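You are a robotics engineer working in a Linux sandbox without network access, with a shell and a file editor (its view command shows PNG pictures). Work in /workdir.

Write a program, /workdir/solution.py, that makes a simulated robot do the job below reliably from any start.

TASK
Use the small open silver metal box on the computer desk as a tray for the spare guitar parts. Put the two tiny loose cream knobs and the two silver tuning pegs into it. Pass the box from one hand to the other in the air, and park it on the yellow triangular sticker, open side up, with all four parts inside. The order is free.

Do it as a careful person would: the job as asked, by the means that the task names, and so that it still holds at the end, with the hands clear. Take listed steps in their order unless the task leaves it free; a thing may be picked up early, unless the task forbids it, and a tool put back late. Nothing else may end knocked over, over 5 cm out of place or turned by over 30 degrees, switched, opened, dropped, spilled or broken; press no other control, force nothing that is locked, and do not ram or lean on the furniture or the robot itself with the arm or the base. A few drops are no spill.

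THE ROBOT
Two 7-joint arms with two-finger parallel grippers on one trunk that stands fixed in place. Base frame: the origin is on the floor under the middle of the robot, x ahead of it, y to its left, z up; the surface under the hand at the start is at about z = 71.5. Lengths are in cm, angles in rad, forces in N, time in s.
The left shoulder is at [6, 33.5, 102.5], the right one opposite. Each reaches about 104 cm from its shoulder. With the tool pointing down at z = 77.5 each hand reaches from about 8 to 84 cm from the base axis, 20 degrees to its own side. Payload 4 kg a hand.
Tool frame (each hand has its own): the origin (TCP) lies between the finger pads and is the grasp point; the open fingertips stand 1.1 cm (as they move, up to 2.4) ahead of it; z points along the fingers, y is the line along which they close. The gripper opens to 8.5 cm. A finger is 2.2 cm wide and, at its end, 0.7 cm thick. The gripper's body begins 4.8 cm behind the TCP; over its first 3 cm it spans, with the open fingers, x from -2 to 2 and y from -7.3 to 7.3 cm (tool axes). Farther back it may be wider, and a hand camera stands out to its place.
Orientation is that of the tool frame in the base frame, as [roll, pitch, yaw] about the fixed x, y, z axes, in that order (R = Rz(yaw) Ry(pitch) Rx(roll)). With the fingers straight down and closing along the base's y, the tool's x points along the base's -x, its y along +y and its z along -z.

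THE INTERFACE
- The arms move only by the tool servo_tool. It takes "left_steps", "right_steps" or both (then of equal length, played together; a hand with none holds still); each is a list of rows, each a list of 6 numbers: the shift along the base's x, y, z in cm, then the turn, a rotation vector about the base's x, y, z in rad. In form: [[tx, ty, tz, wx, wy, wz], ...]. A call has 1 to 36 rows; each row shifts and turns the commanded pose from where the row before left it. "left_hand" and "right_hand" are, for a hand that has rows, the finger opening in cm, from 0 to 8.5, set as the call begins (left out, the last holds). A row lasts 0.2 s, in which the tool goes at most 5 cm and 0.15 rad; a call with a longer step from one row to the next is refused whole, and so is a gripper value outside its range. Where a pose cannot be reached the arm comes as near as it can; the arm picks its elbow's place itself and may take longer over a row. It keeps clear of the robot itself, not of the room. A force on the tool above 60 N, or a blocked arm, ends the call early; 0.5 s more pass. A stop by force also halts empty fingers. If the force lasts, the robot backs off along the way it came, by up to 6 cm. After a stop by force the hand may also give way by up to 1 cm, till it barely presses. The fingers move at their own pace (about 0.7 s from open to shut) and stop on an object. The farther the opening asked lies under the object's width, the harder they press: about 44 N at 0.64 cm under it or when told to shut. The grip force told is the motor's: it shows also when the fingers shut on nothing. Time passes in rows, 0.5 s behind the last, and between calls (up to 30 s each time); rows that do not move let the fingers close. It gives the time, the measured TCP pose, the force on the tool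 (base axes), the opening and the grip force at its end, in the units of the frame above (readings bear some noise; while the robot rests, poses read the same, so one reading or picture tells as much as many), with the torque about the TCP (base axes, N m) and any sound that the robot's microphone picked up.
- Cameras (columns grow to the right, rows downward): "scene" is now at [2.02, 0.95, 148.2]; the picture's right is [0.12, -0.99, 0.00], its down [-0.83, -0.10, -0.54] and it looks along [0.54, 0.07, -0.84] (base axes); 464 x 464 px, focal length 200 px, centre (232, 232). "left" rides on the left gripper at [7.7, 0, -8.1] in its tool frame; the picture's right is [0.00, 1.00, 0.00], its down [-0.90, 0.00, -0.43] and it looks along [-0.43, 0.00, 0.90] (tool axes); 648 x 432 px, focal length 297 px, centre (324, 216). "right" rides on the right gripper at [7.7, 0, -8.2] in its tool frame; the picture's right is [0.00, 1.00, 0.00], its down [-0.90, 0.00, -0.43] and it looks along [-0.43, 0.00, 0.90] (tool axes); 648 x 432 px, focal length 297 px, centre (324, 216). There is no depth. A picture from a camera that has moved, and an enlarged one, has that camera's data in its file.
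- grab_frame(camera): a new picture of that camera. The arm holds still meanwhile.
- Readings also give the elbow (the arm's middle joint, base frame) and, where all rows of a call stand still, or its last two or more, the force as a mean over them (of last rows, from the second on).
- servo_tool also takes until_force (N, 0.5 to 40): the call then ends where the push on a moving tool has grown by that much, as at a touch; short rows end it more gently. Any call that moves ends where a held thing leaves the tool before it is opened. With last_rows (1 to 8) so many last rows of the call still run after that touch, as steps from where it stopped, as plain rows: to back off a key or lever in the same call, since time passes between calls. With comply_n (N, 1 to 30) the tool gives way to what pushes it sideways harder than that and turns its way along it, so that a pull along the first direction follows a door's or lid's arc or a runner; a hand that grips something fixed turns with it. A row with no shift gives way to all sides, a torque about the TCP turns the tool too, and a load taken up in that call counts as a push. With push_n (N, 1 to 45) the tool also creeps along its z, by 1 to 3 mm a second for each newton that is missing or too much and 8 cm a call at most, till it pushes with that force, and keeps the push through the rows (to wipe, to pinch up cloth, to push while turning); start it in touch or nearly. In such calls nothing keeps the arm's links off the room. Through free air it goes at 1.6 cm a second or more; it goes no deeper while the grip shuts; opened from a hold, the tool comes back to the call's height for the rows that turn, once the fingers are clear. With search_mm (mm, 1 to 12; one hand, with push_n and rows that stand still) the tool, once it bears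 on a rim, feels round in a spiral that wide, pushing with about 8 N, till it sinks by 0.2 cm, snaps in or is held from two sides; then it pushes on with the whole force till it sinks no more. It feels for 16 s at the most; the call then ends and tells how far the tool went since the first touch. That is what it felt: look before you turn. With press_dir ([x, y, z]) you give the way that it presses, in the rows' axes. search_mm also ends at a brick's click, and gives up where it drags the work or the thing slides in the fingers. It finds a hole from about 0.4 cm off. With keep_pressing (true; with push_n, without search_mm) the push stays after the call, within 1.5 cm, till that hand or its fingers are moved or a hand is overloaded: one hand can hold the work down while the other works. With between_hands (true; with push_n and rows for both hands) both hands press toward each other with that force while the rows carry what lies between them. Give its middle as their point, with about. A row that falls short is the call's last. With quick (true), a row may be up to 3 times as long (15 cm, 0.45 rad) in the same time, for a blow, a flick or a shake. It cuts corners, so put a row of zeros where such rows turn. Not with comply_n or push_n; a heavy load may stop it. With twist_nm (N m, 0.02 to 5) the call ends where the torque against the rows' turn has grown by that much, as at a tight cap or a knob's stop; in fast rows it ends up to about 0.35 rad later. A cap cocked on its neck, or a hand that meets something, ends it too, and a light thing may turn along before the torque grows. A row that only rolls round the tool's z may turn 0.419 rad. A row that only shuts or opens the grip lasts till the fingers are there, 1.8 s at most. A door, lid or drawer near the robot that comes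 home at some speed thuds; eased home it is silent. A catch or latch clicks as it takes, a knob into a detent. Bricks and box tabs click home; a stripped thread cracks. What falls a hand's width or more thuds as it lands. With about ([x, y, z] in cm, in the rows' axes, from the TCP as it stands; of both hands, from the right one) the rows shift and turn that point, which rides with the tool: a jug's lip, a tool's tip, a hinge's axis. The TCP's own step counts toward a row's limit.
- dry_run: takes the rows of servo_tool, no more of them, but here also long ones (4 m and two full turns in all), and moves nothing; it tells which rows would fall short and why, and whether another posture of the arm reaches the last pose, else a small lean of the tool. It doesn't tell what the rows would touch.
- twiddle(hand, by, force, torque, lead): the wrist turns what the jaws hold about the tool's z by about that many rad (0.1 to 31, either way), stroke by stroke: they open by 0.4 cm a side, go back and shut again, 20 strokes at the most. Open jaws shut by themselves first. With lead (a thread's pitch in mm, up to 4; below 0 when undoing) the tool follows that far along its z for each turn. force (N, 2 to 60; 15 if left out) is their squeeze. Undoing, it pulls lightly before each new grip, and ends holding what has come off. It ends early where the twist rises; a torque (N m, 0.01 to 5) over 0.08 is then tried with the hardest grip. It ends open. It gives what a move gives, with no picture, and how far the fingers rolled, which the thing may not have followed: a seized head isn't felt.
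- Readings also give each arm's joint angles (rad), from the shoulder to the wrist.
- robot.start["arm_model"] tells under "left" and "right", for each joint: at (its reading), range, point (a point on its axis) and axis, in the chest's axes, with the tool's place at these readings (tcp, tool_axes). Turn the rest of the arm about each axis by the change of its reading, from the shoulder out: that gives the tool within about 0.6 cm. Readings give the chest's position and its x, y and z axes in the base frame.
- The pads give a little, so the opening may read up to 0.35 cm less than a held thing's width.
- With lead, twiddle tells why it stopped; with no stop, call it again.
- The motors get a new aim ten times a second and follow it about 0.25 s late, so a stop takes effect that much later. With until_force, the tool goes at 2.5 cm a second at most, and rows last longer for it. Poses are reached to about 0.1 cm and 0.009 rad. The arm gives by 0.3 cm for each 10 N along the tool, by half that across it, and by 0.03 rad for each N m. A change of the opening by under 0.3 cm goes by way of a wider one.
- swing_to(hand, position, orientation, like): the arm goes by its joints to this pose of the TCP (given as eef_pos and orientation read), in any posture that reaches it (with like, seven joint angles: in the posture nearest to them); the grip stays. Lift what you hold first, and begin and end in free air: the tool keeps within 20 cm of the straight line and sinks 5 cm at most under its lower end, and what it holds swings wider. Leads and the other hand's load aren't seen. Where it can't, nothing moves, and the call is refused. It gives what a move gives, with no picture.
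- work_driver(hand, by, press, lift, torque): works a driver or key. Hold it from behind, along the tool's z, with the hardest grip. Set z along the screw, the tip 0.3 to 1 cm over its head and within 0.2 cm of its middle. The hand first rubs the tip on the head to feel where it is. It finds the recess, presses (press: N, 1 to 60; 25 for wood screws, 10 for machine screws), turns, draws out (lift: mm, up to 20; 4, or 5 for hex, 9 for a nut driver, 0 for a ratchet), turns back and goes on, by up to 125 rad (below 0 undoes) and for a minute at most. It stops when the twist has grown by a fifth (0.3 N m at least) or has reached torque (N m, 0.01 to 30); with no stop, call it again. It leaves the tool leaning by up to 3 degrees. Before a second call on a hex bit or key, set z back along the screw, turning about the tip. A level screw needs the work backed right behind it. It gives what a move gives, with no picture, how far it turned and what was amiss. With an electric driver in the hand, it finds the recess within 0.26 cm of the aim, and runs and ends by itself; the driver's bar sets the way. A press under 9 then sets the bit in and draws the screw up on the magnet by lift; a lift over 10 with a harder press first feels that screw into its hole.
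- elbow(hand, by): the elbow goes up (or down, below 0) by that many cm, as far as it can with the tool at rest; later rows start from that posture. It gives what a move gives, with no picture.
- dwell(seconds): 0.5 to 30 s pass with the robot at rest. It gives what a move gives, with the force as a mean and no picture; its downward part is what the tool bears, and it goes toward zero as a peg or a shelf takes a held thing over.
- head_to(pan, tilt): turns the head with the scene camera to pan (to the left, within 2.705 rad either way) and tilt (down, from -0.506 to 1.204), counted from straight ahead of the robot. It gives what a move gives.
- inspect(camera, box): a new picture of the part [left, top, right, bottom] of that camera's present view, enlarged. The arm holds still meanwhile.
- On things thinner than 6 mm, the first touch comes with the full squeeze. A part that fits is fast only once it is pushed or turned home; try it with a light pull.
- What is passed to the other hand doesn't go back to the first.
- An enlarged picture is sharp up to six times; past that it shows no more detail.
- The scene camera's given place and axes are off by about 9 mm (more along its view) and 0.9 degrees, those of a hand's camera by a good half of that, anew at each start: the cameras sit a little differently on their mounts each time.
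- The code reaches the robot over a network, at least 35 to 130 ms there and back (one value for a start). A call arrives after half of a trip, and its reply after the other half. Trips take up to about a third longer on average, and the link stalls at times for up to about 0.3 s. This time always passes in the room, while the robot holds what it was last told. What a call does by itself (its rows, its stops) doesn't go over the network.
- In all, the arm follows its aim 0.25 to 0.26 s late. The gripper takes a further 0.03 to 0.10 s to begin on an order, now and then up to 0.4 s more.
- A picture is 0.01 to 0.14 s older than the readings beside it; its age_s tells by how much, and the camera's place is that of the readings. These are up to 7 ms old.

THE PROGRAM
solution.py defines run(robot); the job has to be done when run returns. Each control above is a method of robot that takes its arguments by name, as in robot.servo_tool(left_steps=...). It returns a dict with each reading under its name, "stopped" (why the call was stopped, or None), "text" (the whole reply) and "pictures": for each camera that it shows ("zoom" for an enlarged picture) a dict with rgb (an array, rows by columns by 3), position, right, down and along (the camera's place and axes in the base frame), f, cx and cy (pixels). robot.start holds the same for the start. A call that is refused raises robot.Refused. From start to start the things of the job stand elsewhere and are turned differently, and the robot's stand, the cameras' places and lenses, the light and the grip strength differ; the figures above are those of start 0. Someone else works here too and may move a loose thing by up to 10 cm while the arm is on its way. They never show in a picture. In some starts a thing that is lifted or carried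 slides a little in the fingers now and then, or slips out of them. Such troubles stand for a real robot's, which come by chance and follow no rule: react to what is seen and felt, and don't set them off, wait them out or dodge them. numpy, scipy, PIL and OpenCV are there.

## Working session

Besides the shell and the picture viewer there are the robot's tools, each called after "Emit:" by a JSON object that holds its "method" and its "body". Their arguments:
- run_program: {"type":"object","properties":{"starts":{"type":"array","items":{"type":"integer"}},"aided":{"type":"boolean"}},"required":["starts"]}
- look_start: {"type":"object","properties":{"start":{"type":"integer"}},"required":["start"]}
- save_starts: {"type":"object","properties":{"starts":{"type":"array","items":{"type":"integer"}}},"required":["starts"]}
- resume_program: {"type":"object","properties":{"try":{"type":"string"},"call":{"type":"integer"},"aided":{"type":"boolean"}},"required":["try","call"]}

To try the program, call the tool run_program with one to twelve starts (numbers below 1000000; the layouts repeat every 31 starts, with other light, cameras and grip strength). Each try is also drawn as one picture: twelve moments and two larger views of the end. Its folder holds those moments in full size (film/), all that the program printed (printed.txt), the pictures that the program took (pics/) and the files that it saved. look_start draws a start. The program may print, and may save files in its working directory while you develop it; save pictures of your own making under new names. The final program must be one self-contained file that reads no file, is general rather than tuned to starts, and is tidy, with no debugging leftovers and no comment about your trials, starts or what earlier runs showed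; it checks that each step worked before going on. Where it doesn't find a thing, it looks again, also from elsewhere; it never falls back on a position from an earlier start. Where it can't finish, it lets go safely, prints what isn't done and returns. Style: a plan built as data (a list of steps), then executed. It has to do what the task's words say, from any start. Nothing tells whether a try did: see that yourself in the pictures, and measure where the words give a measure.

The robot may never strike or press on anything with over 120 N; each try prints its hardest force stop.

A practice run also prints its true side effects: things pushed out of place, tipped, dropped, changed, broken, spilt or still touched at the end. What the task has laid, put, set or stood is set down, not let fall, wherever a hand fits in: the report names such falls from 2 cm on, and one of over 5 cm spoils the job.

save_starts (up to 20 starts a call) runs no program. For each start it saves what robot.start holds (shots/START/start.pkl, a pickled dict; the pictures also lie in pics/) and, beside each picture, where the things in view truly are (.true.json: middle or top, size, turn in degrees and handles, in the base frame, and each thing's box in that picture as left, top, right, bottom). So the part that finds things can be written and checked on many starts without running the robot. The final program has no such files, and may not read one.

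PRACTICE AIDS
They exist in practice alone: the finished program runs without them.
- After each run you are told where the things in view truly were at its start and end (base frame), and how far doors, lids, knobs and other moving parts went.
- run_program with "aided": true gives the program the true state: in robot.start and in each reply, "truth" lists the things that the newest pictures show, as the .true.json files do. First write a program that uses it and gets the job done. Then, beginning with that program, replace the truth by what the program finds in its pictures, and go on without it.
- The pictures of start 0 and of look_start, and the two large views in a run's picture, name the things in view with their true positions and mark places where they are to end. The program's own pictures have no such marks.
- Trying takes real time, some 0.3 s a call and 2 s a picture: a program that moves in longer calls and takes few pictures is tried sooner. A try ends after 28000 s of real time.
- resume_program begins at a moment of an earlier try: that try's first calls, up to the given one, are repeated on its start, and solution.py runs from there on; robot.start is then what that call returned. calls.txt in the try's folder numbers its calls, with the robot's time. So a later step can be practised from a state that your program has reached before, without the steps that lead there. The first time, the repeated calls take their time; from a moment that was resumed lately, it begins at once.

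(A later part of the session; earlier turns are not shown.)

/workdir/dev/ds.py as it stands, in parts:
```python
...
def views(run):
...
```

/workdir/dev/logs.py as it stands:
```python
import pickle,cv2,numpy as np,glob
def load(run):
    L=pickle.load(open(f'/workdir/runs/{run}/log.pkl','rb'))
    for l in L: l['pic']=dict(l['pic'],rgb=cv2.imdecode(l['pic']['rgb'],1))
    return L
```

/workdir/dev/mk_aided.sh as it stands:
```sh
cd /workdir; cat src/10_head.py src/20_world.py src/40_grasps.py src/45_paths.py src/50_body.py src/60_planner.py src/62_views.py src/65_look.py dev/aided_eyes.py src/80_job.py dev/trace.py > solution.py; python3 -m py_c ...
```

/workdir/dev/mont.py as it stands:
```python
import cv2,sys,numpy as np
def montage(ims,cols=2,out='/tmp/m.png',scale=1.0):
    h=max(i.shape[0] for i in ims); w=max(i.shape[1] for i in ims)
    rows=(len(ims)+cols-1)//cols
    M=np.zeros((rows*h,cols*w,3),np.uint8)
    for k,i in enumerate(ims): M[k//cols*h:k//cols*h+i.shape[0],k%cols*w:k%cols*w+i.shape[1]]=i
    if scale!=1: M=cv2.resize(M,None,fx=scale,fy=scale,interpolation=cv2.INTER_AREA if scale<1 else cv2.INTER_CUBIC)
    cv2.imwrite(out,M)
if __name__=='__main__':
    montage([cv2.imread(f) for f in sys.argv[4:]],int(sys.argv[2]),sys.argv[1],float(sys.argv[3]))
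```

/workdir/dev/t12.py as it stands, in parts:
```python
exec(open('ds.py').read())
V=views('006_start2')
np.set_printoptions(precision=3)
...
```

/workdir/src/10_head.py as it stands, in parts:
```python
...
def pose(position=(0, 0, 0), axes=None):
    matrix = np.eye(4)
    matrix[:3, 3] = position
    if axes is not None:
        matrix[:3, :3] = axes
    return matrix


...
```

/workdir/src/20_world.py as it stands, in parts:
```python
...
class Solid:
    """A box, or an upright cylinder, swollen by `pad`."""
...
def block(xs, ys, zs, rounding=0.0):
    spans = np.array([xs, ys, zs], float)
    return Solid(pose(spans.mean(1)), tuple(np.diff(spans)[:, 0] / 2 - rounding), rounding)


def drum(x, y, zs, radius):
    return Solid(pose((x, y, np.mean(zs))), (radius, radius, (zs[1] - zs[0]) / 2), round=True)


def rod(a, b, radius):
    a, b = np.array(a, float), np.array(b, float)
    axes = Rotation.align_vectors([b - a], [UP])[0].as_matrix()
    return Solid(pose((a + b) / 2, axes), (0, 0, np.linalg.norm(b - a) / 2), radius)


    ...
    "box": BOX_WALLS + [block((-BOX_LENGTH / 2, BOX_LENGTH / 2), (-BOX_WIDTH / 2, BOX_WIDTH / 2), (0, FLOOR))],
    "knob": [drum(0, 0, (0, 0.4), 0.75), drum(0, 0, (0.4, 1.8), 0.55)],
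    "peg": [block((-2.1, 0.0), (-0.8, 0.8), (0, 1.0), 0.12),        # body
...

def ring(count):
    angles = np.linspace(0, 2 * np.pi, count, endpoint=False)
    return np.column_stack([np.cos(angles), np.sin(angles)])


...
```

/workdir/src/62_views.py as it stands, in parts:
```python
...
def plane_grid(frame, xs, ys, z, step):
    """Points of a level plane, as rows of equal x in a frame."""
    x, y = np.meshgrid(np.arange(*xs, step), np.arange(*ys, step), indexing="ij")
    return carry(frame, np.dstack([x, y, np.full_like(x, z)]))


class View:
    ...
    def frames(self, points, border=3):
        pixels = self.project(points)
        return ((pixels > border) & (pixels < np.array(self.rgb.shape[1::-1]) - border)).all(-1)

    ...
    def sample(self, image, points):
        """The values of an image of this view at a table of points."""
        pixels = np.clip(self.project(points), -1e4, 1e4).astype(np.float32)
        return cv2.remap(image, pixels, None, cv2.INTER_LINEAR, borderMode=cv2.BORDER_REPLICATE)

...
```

View /tmp/m1.png

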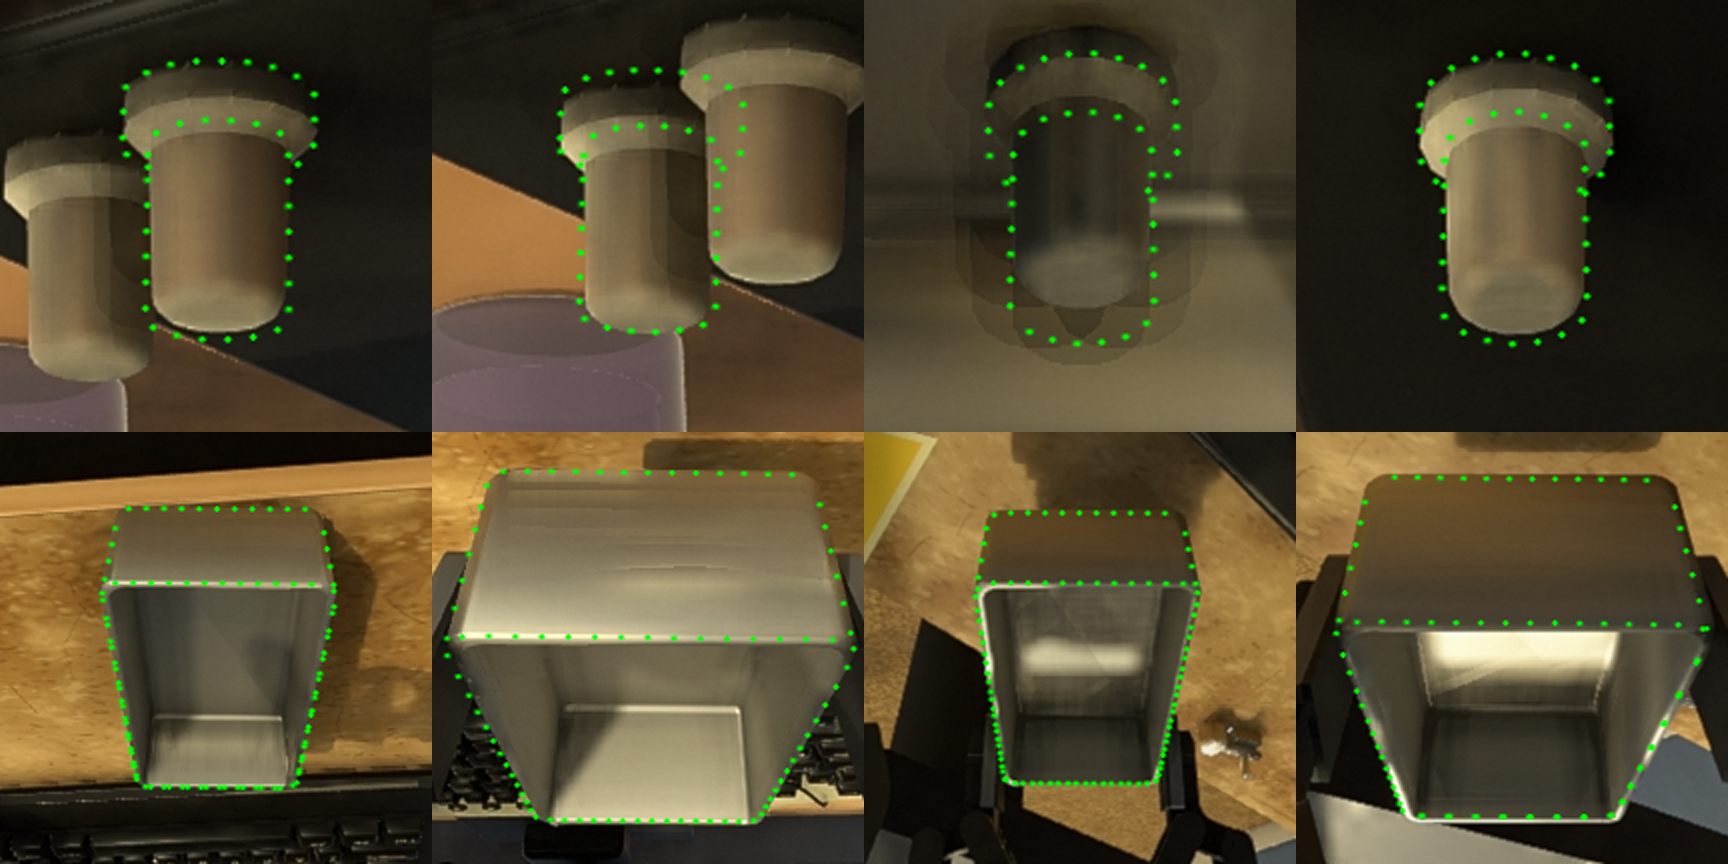

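```bash
cd /workdir; python3 - <<'E'
s=open('src/20_world.py').read()
a=s.index('    "knob": [drum(0, 0, (0, 0.4)'); b=s.index('def ring(')
s=s[:a]+'''    "knob": [drum(0, 0, (0, 0.33), 0.75), drum(0, 0, (0.5, 1.8), 0.54, 0.17)],
    "peg": [block((-2.08, 0.1), (-0.78, 0.78), (0, 0.95), 0.12),    # body
            block((1.0, 2.13), (-0.87, 0.87), (0, 1.73), 0.3),      # button
            rod((-1.93, 0, 1.38), (1.0, 0, 1.38), 0.24),            # shaft
            rod((-1.0, 0, 1.6), (-1.0, 0, 2.71), 0.28)],            # post
}


'''+s[b:]
s=s.replace('''def drum(x, y, zs, radius):
    return Solid(pose((x, y, np.mean(zs))), (radius, radius, (zs[1] - zs[0]) / 2), round=True)
''','''def drum(x, y, zs, radius, rounding=0.0):
    half = np.array([radius, radius, (zs[1] - zs[0]) / 2]) - rounding
    return Solid(pose((x, y, np.mean(zs))), tuple(half), rounding, round=True)
''')
open('src/20_world.py','w').write(s)
E
cd dev; export OMP_NUM_THREADS=1; cat > t17.py <<'E'
exec(open('ds.py').read())
A=views('006_start2'); D=A[0].desk
def mos(V,xs,ys,z,k):
    G=plane_grid(D,xs,ys,z,1/k); I=[]
    for v in V:
        sh=v.frames(G); i=v.sample(v.rgb,G).astype(np.float32); i[~sh]=np.nan; I.append(i)
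    im=(255*(np.nan_to_num(np.nanmedian(I,0))/255)**.7)[...,::-1].astype(np.uint8).copy()
    for x in range(int(np.ceil(xs[0]/5))*5,xs[1],5):
        for y in range(int(np.ceil(ys[0]/5))*5,ys[1],5):
            cv2.drawMarker(im,(int((y-ys[0])*k),int((x-xs[0])*k)),(255,255,0),0,7)
            if x%10==0==y%10: cv2.putText(im,f'{x},{y}',(int((y-ys[0])*k)+3,int((x-xs[0])*k)-3),0,.4,(255,255,255))
    return im
a=mos([A[0]],(-4,40),(-55,6),0,14); b=mos([v for v in A if v.tag=='survey' and v.hand=='right'][:1],(-4,40),(-100,-39),0,14)
c=mos([v for v in A if v.tag=='riser'][:1],(16,46),(-97,-52),8.5,19); d=mos([v for v in A if v.tag=='riser'][:1],(16,46),(-97,-52),9.9,19)
montage([b,a,c,d],2,'/tmp/m1.png')
E
python3 t17.py 2>/dev/null
```

```text
(no output)
```

View /tmp/m1.png

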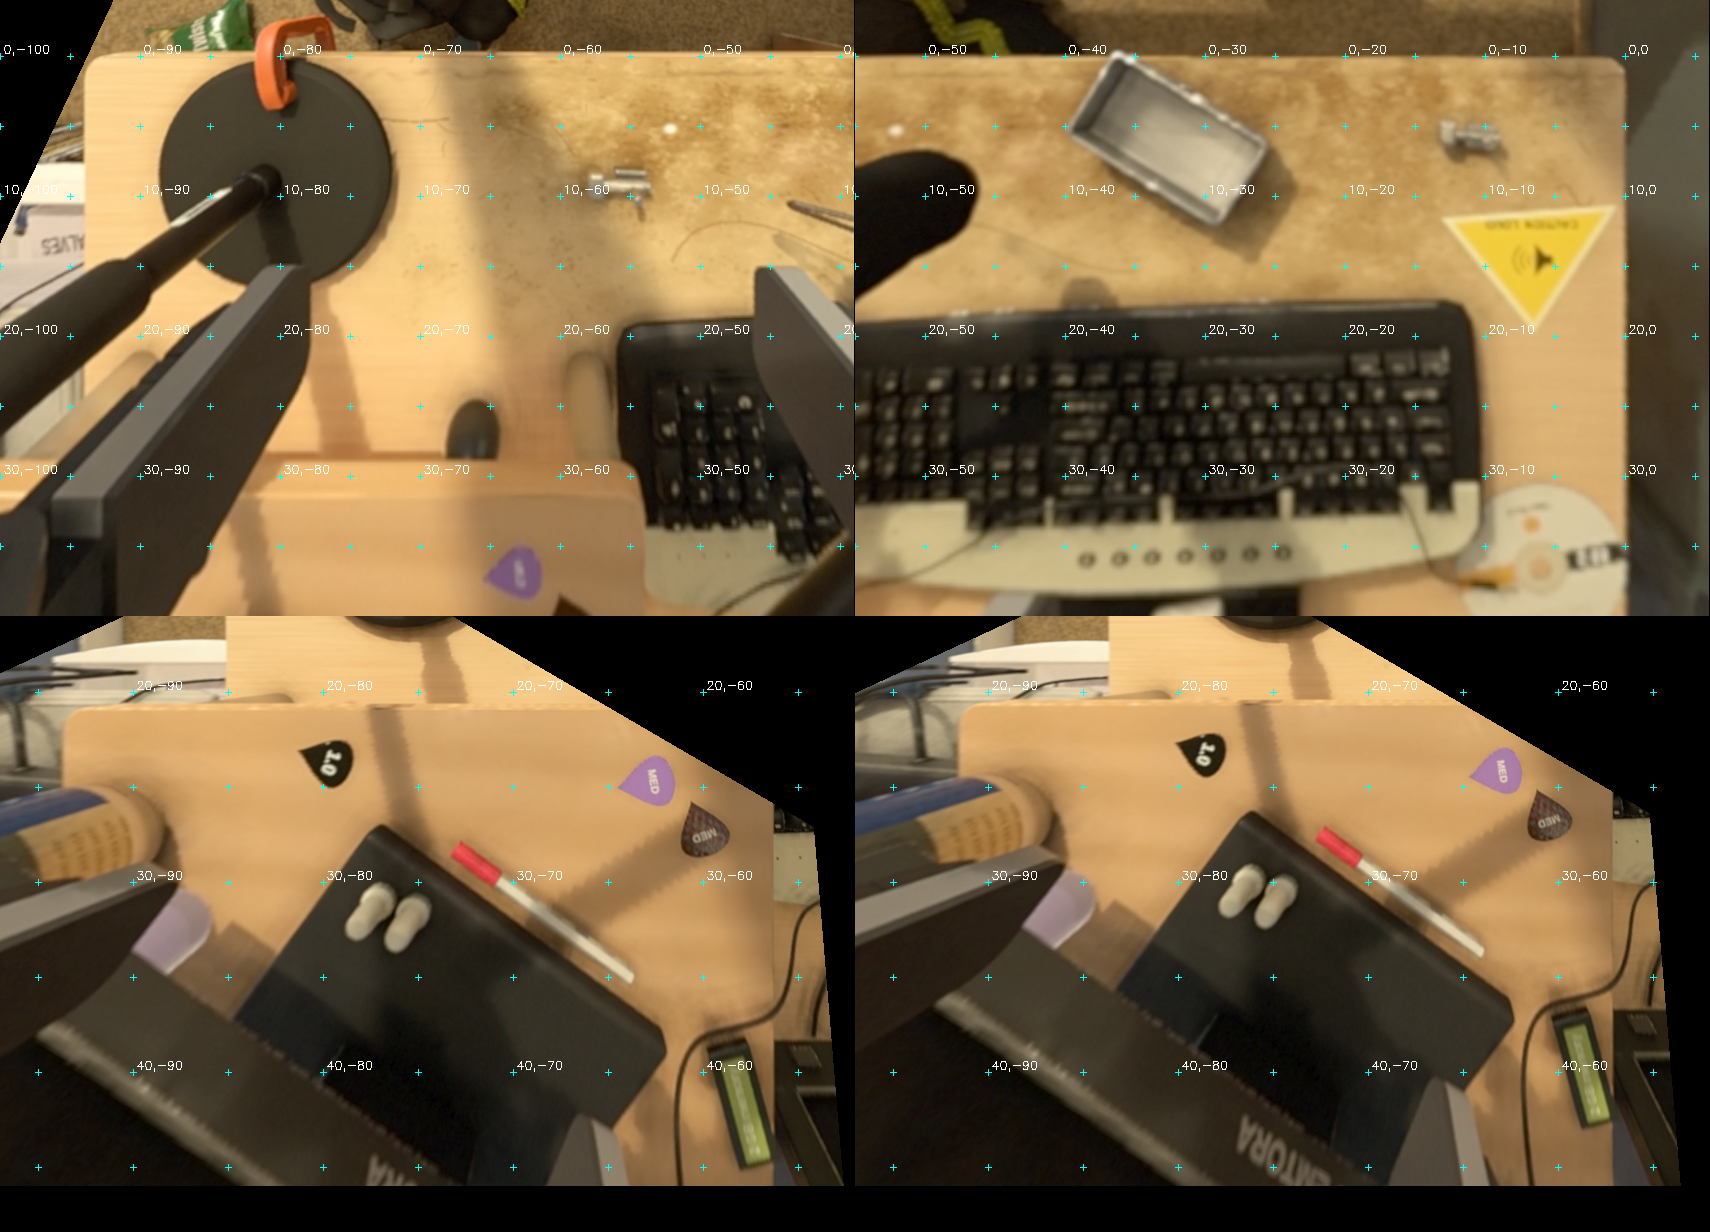

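```bash
cd /workdir; ls -la . src dev runs; wc -l src/*.py; cat src/10_head.py src/20_world.py
```

```text
.:
total 104
drwxr-xr-x  9 agent agent  4096 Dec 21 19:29 .
drwxr-xr-x 22 root  root   4096 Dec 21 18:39 ..
drwxr-xr-x  2 agent agent  4096 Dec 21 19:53 __pycache__
drwxr-xr-x  2 agent agent  4096 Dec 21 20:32 dev
drwxr-xr-x  2 agent agent  4096 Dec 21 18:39 pics
drwxr-xr-x  9 agent agent  4096 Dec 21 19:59 runs
drwxr-xr-x 33 agent agent  4096 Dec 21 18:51 shots
-rw-r--r--  1 agent agent 65402 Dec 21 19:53 solution.py
drwxr-xr-x  2 agent agent  4096 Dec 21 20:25 src
drwxr-xr-x  3 agent agent  4096 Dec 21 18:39 start0
-rw-r--r--  1 agent agent   518 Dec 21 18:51 tabulate.py

dev:
total 30364
drwxr-xr-x 2 agent agent     4096 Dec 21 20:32 .
drwxr-xr-x 9 agent agent     4096 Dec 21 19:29 ..
-rw-r--r-- 1 agent agent     4368 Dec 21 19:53 aided_eyes.py
-rw-r--r-- 1 agent agent 30955569 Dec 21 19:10 cal0.pkl
-rw-r--r-- 1 agent agent     2238 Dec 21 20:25 ds.py
-rw-r--r-- 1 agent agent     1598 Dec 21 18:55 e1.py
-rw-r--r-- 1 agent agent     2723 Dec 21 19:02 e2.py
-rw-r--r-- 1 agent agent     4315 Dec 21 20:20 fake.py
-rw-r--r-- 1 agent agent     1556 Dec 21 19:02 kin0.py
-rw-r--r-- 1 agent agent     3293 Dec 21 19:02 lib.py
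-rw-r--r-- 1 agent agent     1737 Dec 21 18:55 lib0.py
-rw-r--r-- 1 agent agent      200 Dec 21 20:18 logs.py
-rw-r--r-- 1 agent agent      239 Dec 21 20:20 mk_aided.sh
-rw-r--r-- 1 agent agent      582 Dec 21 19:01 mont.py
-rw-r--r-- 1 agent agent      541 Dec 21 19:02 t1.py
-rw-r--r-- 1 agent agent     1296 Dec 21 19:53 t10.py
-rw-r--r-- 1 agent agent     1123 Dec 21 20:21 t11.py
-rw-r--r-- 1 agent agent      526 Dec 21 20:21 t12.py
-rw-r--r-- 1 agent agent      717 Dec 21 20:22 t13.py
-rw-r--r-- 1 agent agent     1048 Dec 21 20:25 t14.py
-rw-r--r-- 1 agent agent     1806 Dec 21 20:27 t15.py
-rw-r--r-- 1 agent agent      939 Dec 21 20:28 t16.py
-rw-r--r-- 1 agent agent      941 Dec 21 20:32 t17.py
-rw-r--r-- 1 agent agent     1417 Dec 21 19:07 t2.py
-rw-r--r-- 1 agent agent     3679 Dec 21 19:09 t3.py
-rw-r--r-- 1 agent agent     1021 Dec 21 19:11 t4.py
-rw-r--r-- 1 agent agent     2024 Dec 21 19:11 t5.py
-rw-r--r-- 1 agent agent     1151 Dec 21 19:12 t6.py
-rw-r--r-- 1 agent agent      371 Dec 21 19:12 t7.py
-rw-r--r-- 1 agent agent     1063 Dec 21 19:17 t8.py
-rw-r--r-- 1 agent agent     2310 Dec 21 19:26 t9.py
-rw-r--r-- 1 agent agent     1531 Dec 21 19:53 trace.py

runs:
total 36
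drwxr-xr-x 9 agent agent 4096 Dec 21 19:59 .
drwxr-xr-x 9 agent agent 4096 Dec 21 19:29 ..
drwxr-xr-x 4 agent agent 4096 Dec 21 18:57 003_start0
drwxr-xr-x 4 agent agent 4096 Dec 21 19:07 004_start0
drwxr-xr-x 4 agent agent 4096 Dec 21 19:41 005_start0
drwxr-xr-x 4 agent agent 4096 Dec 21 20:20 006_start1
drwxr-xr-x 4 agent agent 4096 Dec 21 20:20 006_start2
drwxr-xr-x 4 agent agent 4096 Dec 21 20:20 006_start3
drwxr-xr-x 4 agent agent 4096 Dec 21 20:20 006_start5

src:
total 100
drwxr-xr-x 2 agent agent  4096 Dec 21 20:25 .
drwxr-xr-x 9 agent agent  4096 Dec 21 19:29 ..
-rw-r--r-- 1 agent agent  2628 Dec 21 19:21 10_head.py
-rw-r--r-- 1 agent agent 16479 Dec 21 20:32 20_world.py
-rw-r--r-- 1 agent agent  3038 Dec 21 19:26 40_grasps.py
-rw-r--r-- 1 agent agent  9181 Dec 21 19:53 45_paths.py
-rw-r--r-- 1 agent agent  7257 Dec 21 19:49 50_body.py
-rw-r--r-- 1 agent agent 12862 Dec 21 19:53 60_planner.py
-rw-r--r-- 1 agent agent  6031 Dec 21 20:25 62_views.py
-rw-r--r-- 1 agent agent  6822 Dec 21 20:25 63_fit.py
-rw-r--r-- 1 agent agent  1591 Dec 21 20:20 65_look.py
-rw-r--r-- 1 agent agent  7348 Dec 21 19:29 80_job.py
   89 src/10_head.py
  321 src/20_world.py
   71 src/40_grasps.py
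  178 src/45_paths.py
  166 src/50_body.py
  223 src/60_planner.py
  127 src/62_views.py
  115 src/63_fit.py
   29 src/65_look.py
  164 src/80_job.py
 1483 total
"""Pass the metal box from hand to hand, park it on the sticker and fill it with the guitar parts.

Lengths are in cm. Poses are 4 x 4 matrices in the base frame. The desk frame has its origin on the
front left corner of the desk top, with x away from the robot and z up.
"""
import itertools
from dataclasses import dataclass, field

import cv2
import numpy as np
from scipy import ndimage
from scipy.optimize import least_squares, minimize
from scipy.spatial.transform import Rotation

HANDS = ("left", "right")
OTHER = {"left": "right", "right": "left"}
UP = np.array([0.0, 0.0, 1.0])


class Trouble(Exception):
    """A step did not work; it may be tried again."""


class Slipped(Trouble):
    """The held thing has left the fingers."""


# ---------------------------------------------------------------- poses

def pose(position=(0, 0, 0), axes=None):
    matrix = np.eye(4)
    matrix[:3, 3] = position
    if axes is not None:
        matrix[:3, :3] = axes
    return matrix


def about_z(degrees):
    return Rotation.from_euler("z", degrees, degrees=True).as_matrix()


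def aim(azimuth, tilt, flipped=False):
    """Tool axes with the fingers leaning `tilt` degrees towards `azimuth` and closing level.

    The hand camera is on the lower side, or on the upper side when flipped.
    """
    a, t = np.radians([azimuth, tilt])
    z = np.array([np.sin(t) * np.cos(a), np.sin(t) * np.sin(a), -np.cos(t)])
    y = np.array([-np.sin(a), np.cos(a), 0.0]) * (-1 if flipped else 1)
    return np.column_stack([np.cross(y, z), y, z])


def carry(frames, points):
    """Points given in a frame (or in each of several frames), in the outer frame."""
    points = np.asarray(points, float)
    if frames.ndim == 2:
        return points @ frames[:3, :3].T + frames[:3, 3]
    return points @ frames[:, :3, :3].transpose(0, 2, 1) + frames[:, None, :3, 3]


def shifted(frames, shift):
    moved = np.array(frames, float)
    moved[..., :3, 3] += shift
    return moved


def backed(frames, distance):
    """Tool poses drawn back along their fingers."""
    return shifted(frames, -distance * frames[..., :3, 2])


def gap(a, b):
    """The shift and the turn (a rotation vector) from pose a to pose b."""
    return b[:3, 3] - a[:3, 3], Rotation.from_matrix(b[:3, :3] @ a[:3, :3].T).as_rotvec()


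def unit(vectors):
    return vectors / np.maximum(np.linalg.norm(vectors, axis=-1, keepdims=True), 1e-9)


def heading(vector):
    return np.degrees(np.arctan2(vector[1], vector[0]))


def lean(frame):
    """How far a frame's z is from upright, in degrees."""
    return np.degrees(np.arccos(np.clip(frame[2, 2], -1, 1)))


# ---------------------------------------------------------------- shapes

@dataclass
class Solid:
    """A box, or an upright cylinder, swollen by `pad`."""
    frame: np.ndarray
    half: tuple
    pad: float = 0.0
    round: bool = False

    def within(self, frame):
        return Solid(frame @ self.frame, self.half, self.pad, self.round)


def block(xs, ys, zs, rounding=0.0):
    spans = np.array([xs, ys, zs], float)
    return Solid(pose(spans.mean(1)), tuple(np.diff(spans)[:, 0] / 2 - rounding), rounding)


def drum(x, y, zs, radius, rounding=0.0):
    half = np.array([radius, radius, (zs[1] - zs[0]) / 2]) - rounding
    return Solid(pose((x, y, np.mean(zs))), tuple(half), rounding, round=True)


def rod(a, b, radius):
    a, b = np.array(a, float), np.array(b, float)
    axes = Rotation.align_vectors([b - a], [UP])[0].as_matrix()
    return Solid(pose((a + b) / 2, axes), (0, 0, np.linalg.norm(b - a) / 2), radius)


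class Obstacles:
    """Signed distances to a set of solids."""

    def __init__(self, solids):
        self.solids = list(solids)
        inverse = np.linalg.inv([s.frame for s in self.solids]).astype(np.float32)
        self.axes = inverse[:, :3, :3].transpose(1, 0, 2)
        self.origin = inverse[:, :3, 3].T[:, :, None]
        self.half = np.float32([s.half for s in self.solids]).T[:, :, None]
        self.pad = np.float32([s.pad for s in self.solids])[:, None]
        self.round = np.array([s.round for s in self.solids])

    def distance(self, points):
        flat = np.asarray(points, np.float32).reshape(-1, 3)
        nearest = np.empty(len(flat), np.float32)
        for i in range(0, len(flat), 2000):
            local = np.abs(self.axes @ flat[i:i + 2000].T + self.origin)
            local[0, self.round] = np.hypot(local[0, self.round], local[1, self.round])
            local -= self.half
            local[1, self.round] = -1e3
            outside = np.sqrt((np.maximum(local, 0) ** 2).sum(0))
            nearest[i:i + 2000] = (outside + np.minimum(local.max(0), 0) - self.pad).min(0)
        return nearest.reshape(np.shape(points)[:-1])

    def clearance(self, frames, balls):
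        """The least gap of balls (rows of x, y, z, radius) that ride on each of the frames."""
        return (self.distance(carry(frames, balls[:, :3])) - balls[:, 3]).min(-1)

    def hide(self, points, eye):
        """Which of the points cannot be seen from the eye."""
        ways, lengths = unit(eye - points), np.linalg.norm(eye - points, axis=-1)
        gone, hidden = np.full(lengths.shape, 0.3), np.zeros(lengths.shape, bool)
        for _ in range(40):
            going = ~hidden & (gone < lengths - 4)
            if not going.any():
                break
            room = self.distance(points[going] + gone[going, None] * ways[going])
            hidden[going] = room < 0.05
            gone[going] += np.maximum(room, 0.4)
        return hidden


# The furniture, in the desk frame. The monitor frame lies under the front of the square screen.
DESK_DEPTH, DESK_WIDTH = 50.0, 94.0
RISER_TOP, FOOT_TOP = 8.5, 9.9
STAND_FOOT = (8.0, -79.7, 8.0)
MONITOR = pose((26.4, -83.4, 0), about_z(-36))
KEYBOARD = pose((18.2, -33.3, 0), about_z(1.8))
DESK_TOP = block((0, DESK_DEPTH), (-DESK_WIDTH, 0), (-30, 0))
RISER = block((20.5, 52), (-93.5, -56.3), (6.5, RISER_TOP))
MONITOR_FOOT = block((-4.3, 12), (5.8, 23.8), (RISER_TOP, FOOT_TOP)).within(MONITOR)
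FURNITURE = [
    DESK_TOP, RISER, MONITOR_FOOT,
    block((-0.5, 21), (-23, 23), (0, 3.0)).within(KEYBOARD),
    drum(22.5, -58.5, (0, 7), 1.6),                                     # riser leg
    drum(26, -66, (0, 4), 3),                                           # what lies under the riser
    block((-5.5, -4.3), (8.5, 21), (RISER_TOP, 9.3)).within(MONITOR),   # pen
    block((-0.2, 5), (-3, 33.3), (14.7, 45.2)).within(MONITOR),         # square screen
    block((3, 7), (10, 20), (FOOT_TOP, 15)).within(MONITOR),            # its neck
    block((-6, 8), (18, 26), (27.5, 46.5)).within(MONITOR),             # headphones
    block((37.5, 44), (-54.5, -12), (0, 32.5)),                         # wide screen
    drum(27.2, -90.5, (RISER_TOP, 19), 3.2),                            # can
    drum(33, -87.5, (RISER_TOP, 15), 2.8),                              # cup
    drum(*STAND_FOOT[:2], (0, 1.3), STAND_FOOT[2]),
    block((-3, 3.5), (-80, -77.5), (-6, 4)),                            # clamp
    rod((8, -79.7, 0), (8, -79.7, 32), 1.7),                            # stand
    rod((6.5, -79.7, 32.4), (9.5, -79.7, 32.4), 2.6),                   # hinge
    rod((9, -79.7, 32.4), (9, -47.8, 16.5), 1.3),                       # boom
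    rod((9, -60.5, 23), (12, -59.7, 23.5), 1.2),                        # its thumb screw
    rod((9, -47.5, 16.5), (8.4, -45.5, 11), 1.0),                       # microphone clip
    rod((8.2, -42.6, 11.4), (8.2, -38.2, 27.9), 2.8),                   # microphone
    rod((8.3, -43.5, 9), (8.3, -46.5, 5.3), 0.4),                       # loop hanging from it
    block((-120, 70), (9, 90), (-70, 7)),                               # bench on the left
    block((8, 70), (15, 90), (7, 19)),                                  # things on it
    block((3, 70), (-160, -96), (-70, 24)),                             # stack on the right
    block((53, 70), (-160, 90), (-70, 150)),                            # wall
]
CLEAR_GROUND = [block((6, 14), (-66, -6), (-1, 0)), block((23, 31), (-78, -61), (RISER_TOP - 1, RISER_TOP))]
TRUNK = [
    block((-14, 18.5), (-44, 44), (80, 89.6)),
    rod((-2, 0, 0), (-2, 0, 140), 5),
    rod((0, 0, 146), (0, 0, 152), 9),
    rod((6, 33, 90), (6, 33, 101), 5),
    rod((6, -33, 90), (6, -33, 101), 5),
]

# The things of the job. Each frame lies under the thing's middle, with x along its length.
BOX_LENGTH, BOX_WIDTH, BOX_HEIGHT, WALL, FLOOR = 12.0, 6.6, 3.6, 0.25, 0.4
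BOX_WALLS = [block((-BOX_LENGTH / 2, BOX_LENGTH / 2), sorted((s * BOX_WIDTH / 2, s * (BOX_WIDTH / 2 - WALL))),
                   (0, BOX_HEIGHT)) for s in (-1, 1)]
BOX_WALLS += [block(sorted((s * BOX_LENGTH / 2, s * (BOX_LENGTH / 2 - WALL))), (-BOX_WIDTH / 2, BOX_WIDTH / 2),
                    (0, BOX_HEIGHT)) for s in (-1, 1)]
SHAPES = {
    "box": BOX_WALLS + [block((-BOX_LENGTH / 2, BOX_LENGTH / 2), (-BOX_WIDTH / 2, BOX_WIDTH / 2), (0, FLOOR))],
    "knob": [drum(0, 0, (0, 0.33), 0.75), drum(0, 0, (0.5, 1.8), 0.54, 0.17)],
    "peg": [block((-2.08, 0.1), (-0.78, 0.78), (0, 0.95), 0.12),    # body
            block((1.0, 2.13), (-0.87, 0.87), (0, 1.73), 0.3),      # button
            rod((-1.93, 0, 1.38), (1.0, 0, 1.38), 0.24),            # shaft
            rod((-1.0, 0, 1.6), (-1.0, 0, 2.71), 0.28)],            # post
}


def ring(count):
    angles = np.linspace(0, 2 * np.pi, count, endpoint=False)
    return np.column_stack([np.cos(angles), np.sin(angles)])


def outline_points(solid):
    """The corners of a block, or points round both ends of a drum, without the swelling."""
    signs = [(*xy, z) for xy in (ring(16) if solid.round else itertools.product((-1, 1), repeat=2)) for z in (-1, 1)]
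    return carry(solid.frame, np.unique(np.array(signs) * solid.half, axis=0))


@dataclass(eq=False)
class Thing:
    kind: str
    frame: np.ndarray

    @property
    def place(self):
        return self.frame[:3, 3]

    def solids(self):
        return [s.within(self.frame) for s in SHAPES[self.kind]]

    def balls(self):
        """Balls (rows of x, y, z, radius) that span the thing, in its own frame."""
        if self.kind == "box":
            steps = np.linspace(-1, 1, 5)
            return np.array([(x * BOX_LENGTH / 2, y * BOX_WIDTH / 2, z, 0)
                             for x in steps for y in steps[::2] for z in (0, BOX_HEIGHT)])
        return np.array([(*point, s.pad) for s in SHAPES[self.kind] for point in outline_points(s)[::3 if s.round else 1]])

    def bottom(self):
        balls = self.balls()
        return (carry(self.frame, balls[:, :3])[:, 2] - balls[:, 3]).min()


# ---------------------------------------------------------------- the hand and the arm

PAD_HALF, PAD_THICK = 1.1, 0.65
HAND_BODY = np.array([
    (0, 0, -27, 5.8), (0, 0, -23, 5.2), (0, 0, -19, 4.7), (0, 0, -16, 4.5), (0, 0, -13.5, 4.4), (0, 0, -11.3, 4.2),
    (0, 1.8, -7.4, 2.7), (0, -1.8, -7.4, 2.7), (-4.1, 0, -9.7, 2.4), (-4.1, 0, -11.6, 2.4),
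    (8.3, 0.6, -10.1, 2.2), (8.3, -0.6, -10.1, 2.2), (5.5, 0, -11.5, 1.3),
    (5.8, 2.7, -15.5, 3.1), (5.8, 0, -15.5, 3.1), (5.8, -2.7, -15.5, 3.1)])


def tip_reach(opening):
    """How far the fingertips stand ahead of the TCP."""
    return np.interp(opening, (0, 1.5, 3.5, 5, 6.6, 7.6, 8.5), (2.4, 2.4, 2.3, 2.1, 1.75, 1.45, 1.1))


def finger_balls(opening, fine=True):
    """Both fingers with their links, as balls in the tool frame."""
    tip, inner = tip_reach(opening), opening / 2
    across = np.linspace(-PAD_HALF, PAD_HALF, 5 if fine else 2)
    balls = [(x, inner + y, tip - back, 0) for x in across
             for y, backs in ((0, (0, 0.6, 1.2, 1.9, 2.7)), (PAD_THICK, (0,)), (2 * PAD_THICK, (0.7, 1.3, 2, 2.7, 3.4)))
             for back in (backs if fine else backs[:1])]
    knuckle = np.array([inner + 2.45, tip - 4.9])
    elbow = np.array([np.interp(opening, (0, 3.5, 8.5), (5.6, 6.0, 6.3)), np.interp(opening, (0, 8.5), (-7, -9))])
    for x in (-0.9, 0, 0.9):
        balls += [(x, *(knuckle + share * (elbow - knuckle)), 0.85) for share in (0, 0.25, 0.5, 0.75, 1)]
        balls += [(1.45 * x, inner + 0.8, tip - 4.5, 0.75), (1.45 * x, inner / 2 + 1.0, tip / 2 - 6.3, 0.8)]
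    balls = np.array(balls)
    return np.vstack([balls, balls * (1, -1, 1, 1)])


def hand_balls(opening, fine=True):
    return np.vstack([HAND_BODY, finger_balls(opening, fine)])


class Arm:
    """Kinematics of one arm, from the model that the robot tells."""
    LINKS = ((1, 3, np.linspace(0.45, 0.85, 3), 6.5), (3, 5, np.zeros(1), 8.0),
             (3, 5, np.linspace(0.2, 0.8, 4), 5.8), (3, 5, np.ones(1), 6.5))

    def __init__(self, start, hand):
        model = start["arm_model"][hand]
        chest = pose(start["chest position"], np.array(start["chest axes"]).T)
        self.rest = np.array(model["at"])
        self.low, self.high = np.array(model["range"]).T
        self.points = carry(chest, model["point"])
        self.axes = unit(np.array(model["axis"]) @ chest[:3, :3].T)
        self.tool = chest @ pose(model["tcp"], Rotation.from_matrix(np.array(model["tool_axes"]).T).as_matrix())
        self.cross = np.array([np.cross(np.eye(3), axis) for axis in self.axes])
        tool, points, axes = (v[0] for v in self.forward(np.zeros(7)))
        self.shoulder, self.straight = points[1], tool[:3, :3]
        self.upper, self.lower = points[3, 2] - points[1, 2], points[5, 2] - points[3, 2]
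        self.wrist = tool[2, 3] - points[5, 2]
        self.signs = np.sign(axes.sum(1))

    def forward(self, joints):
        """Tool poses, and a point and the direction of each joint axis, for rows of joint angles."""
        turn = (np.atleast_2d(joints) - self.rest)[:, :, None, None]
        spins = np.eye(3) + np.sin(turn) * self.cross + (1 - np.cos(turn)) * (self.cross @ self.cross)
        link = np.tile(np.eye(4), (len(turn), 1, 1))
        points, axes = np.empty((2, len(turn), 7, 3))
        for j in range(7):
            points[:, j] = link[:, :3, :3] @ self.points[j] + link[:, :3, 3]
            axes[:, j] = link[:, :3, :3] @ self.axes[j]
            link[:, :3, :3] = link[:, :3, :3] @ spins[:, j]
            link[:, :3, 3] = points[:, j] - link[:, :3, :3] @ self.points[j]
        return link @ self.tool, points, axes

    def follow(self, joints, targets, rounds=6):
        """The joint angles nearest to the given ones that reach the targets, and whether they do."""
        joints = np.array(np.atleast_2d(joints), float)
        for _ in range(rounds):
            tools, points, axes = self.forward(joints)
            turn = Rotation.from_matrix(targets[..., :3, :3] @ tools[:, :3, :3].transpose(0, 2, 1)).as_rotvec()
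            error = np.hstack([(targets[..., :3, 3] - tools[:, :3, 3]) / 30, turn])
            rates = np.concatenate([np.cross(axes, tools[:, None, :3, 3] - points) / 30, axes], 2)
            step = rates @ np.linalg.solve(rates.transpose(0, 2, 1) @ rates + 2e-4 * np.eye(6), error[..., None])
            joints += step[..., 0] * np.minimum(1, 0.3 / (np.abs(step).max(1) + 1e-9))
        return joints, np.linalg.norm(error, axis=1) < 2e-3

    def slack(self, joints):
        """How far the joints are from their ends, the elbow from being stretched."""
        low = self.low + (0, 0, 0, 0.15, 0, 0, 0)
        return np.minimum(joints - low, self.high - joints).min(-1)

    def reaches(self, targets):
        span = np.linalg.norm(targets[..., :3, 3] - self.wrist * targets[..., :3, 2] - self.shoulder, axis=-1)
        return (span > 27) & (span < self.upper + self.lower - 0.6)

    def postures(self, target):
        """Joint angles that reach a tool pose, for a range of elbow places and both ways of each wrist."""
        if not self.reaches(target):
            return np.empty((0, 7))
        line = target[:3, 3] - self.wrist * target[:3, 2] - self.shoulder
        span = np.linalg.norm(line)
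        line = line / span
        along = (self.upper ** 2 - self.lower ** 2 + span ** 2) / (2 * span)
        side = unit(np.cross(line, UP))
        swivel = np.radians(np.arange(-100, 101, 12.5))[:, None]
        elbow = along * line + np.sqrt(self.upper ** 2 - along ** 2) * (
            np.cos(swivel) * np.cross(side, line) + np.sin(swivel) * side)
        upper, lower = unit(elbow), unit(span * line - elbow)
        hinge = unit(np.cross(upper, lower))
        upper_axes, lower_axes = (np.stack([np.cross(hinge, v), hinge, v], 2) for v in (upper, lower))
        hand_axes = lower_axes.transpose(0, 2, 1) @ target[:3, :3] @ self.straight.T
        bend = np.arccos((upper * lower).sum(1))[:, None]
        joints = np.vstack([np.hstack([self.ball_joint(upper_axes, a), bend, self.ball_joint(hand_axes, b)])
                            for a in (1, -1) for b in (1, -1)]) * self.signs
        joints = joints[self.slack(joints) > -0.05]
        if not len(joints):
            return joints
        joints, reached = self.follow(joints, target)
        return joints[reached & (self.slack(joints) > 0.08)]

    @staticmethod
    def ball_joint(axes, way):
        """The turns about z, y and z that give these axes."""
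        return np.column_stack([np.arctan2(way * axes[:, 1, 2], way * axes[:, 0, 2]),
                                way * np.arccos(np.clip(axes[:, 2, 2], -1, 1)),
                                np.arctan2(way * axes[:, 2, 1], -way * axes[:, 2, 0])])

    def link_balls(self, points):
        """Centres and radii of balls that cover the upper arm and the forearm."""
        centres = [points[:, None, a] + shares[:, None] * (points[:, None, b] - points[:, None, a])
                   for a, b, shares, _ in self.LINKS]
        return np.concatenate(centres, 1), np.concatenate([np.full(len(s), r) for _, _, s, r in self.LINKS])

    def gaps(self, joints, balls, obstacles):
        """The tool poses, and the gaps to the obstacles of the links and of balls that ride on the tool."""
        tools, points, _ = self.forward(joints)
        centres, radii = self.link_balls(points)
        return tools, obstacles.distance(centres) - radii, obstacles.distance(carry(tools, balls[:, :3])) - balls[:, 3]

    def clearance(self, joints, balls, obstacles):
        return np.hstack(self.gaps(joints, balls, obstacles)[1:]).min(1)

    def solids(self, joints, opening):
        """The arm and its hand as an obstacle to the other one."""
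        (tool,), (points,), _ = self.forward(joints)
        return [rod(points[1], points[3], 6), rod(points[3], points[5], 5.5)] + hand_solids(tool, opening)


def hand_solids(tool, opening):
    tip, inner = tip_reach(opening), opening / 2
    parts = [rod((0, 0, -31), (0, 0, -24), 5.5), drum(0, 0, (-24, -10), 4.0),
             block((-2.1, 2.1), (-7.4, 7.4), (-10, -5.5)), block((-2, 2), (-inner - 4, inner + 4), (-5.5, tip - 4)),
             block((-5.6, 0), (-1.8, 1.8), (-12.6, -8.2)), block((0, 10), (-1.7, 1.7), (-12.5, -8.2)),
             block((0, 8), (-4.8, 4.8), (-18.2, -13))]
    parts += [block((-PAD_HALF, PAD_HALF), sorted((s * inner, s * (inner + 2 * PAD_THICK))), (tip - 4, tip))
              for s in (-1, 1)]
    return [part.within(tool) for part in parts]
```

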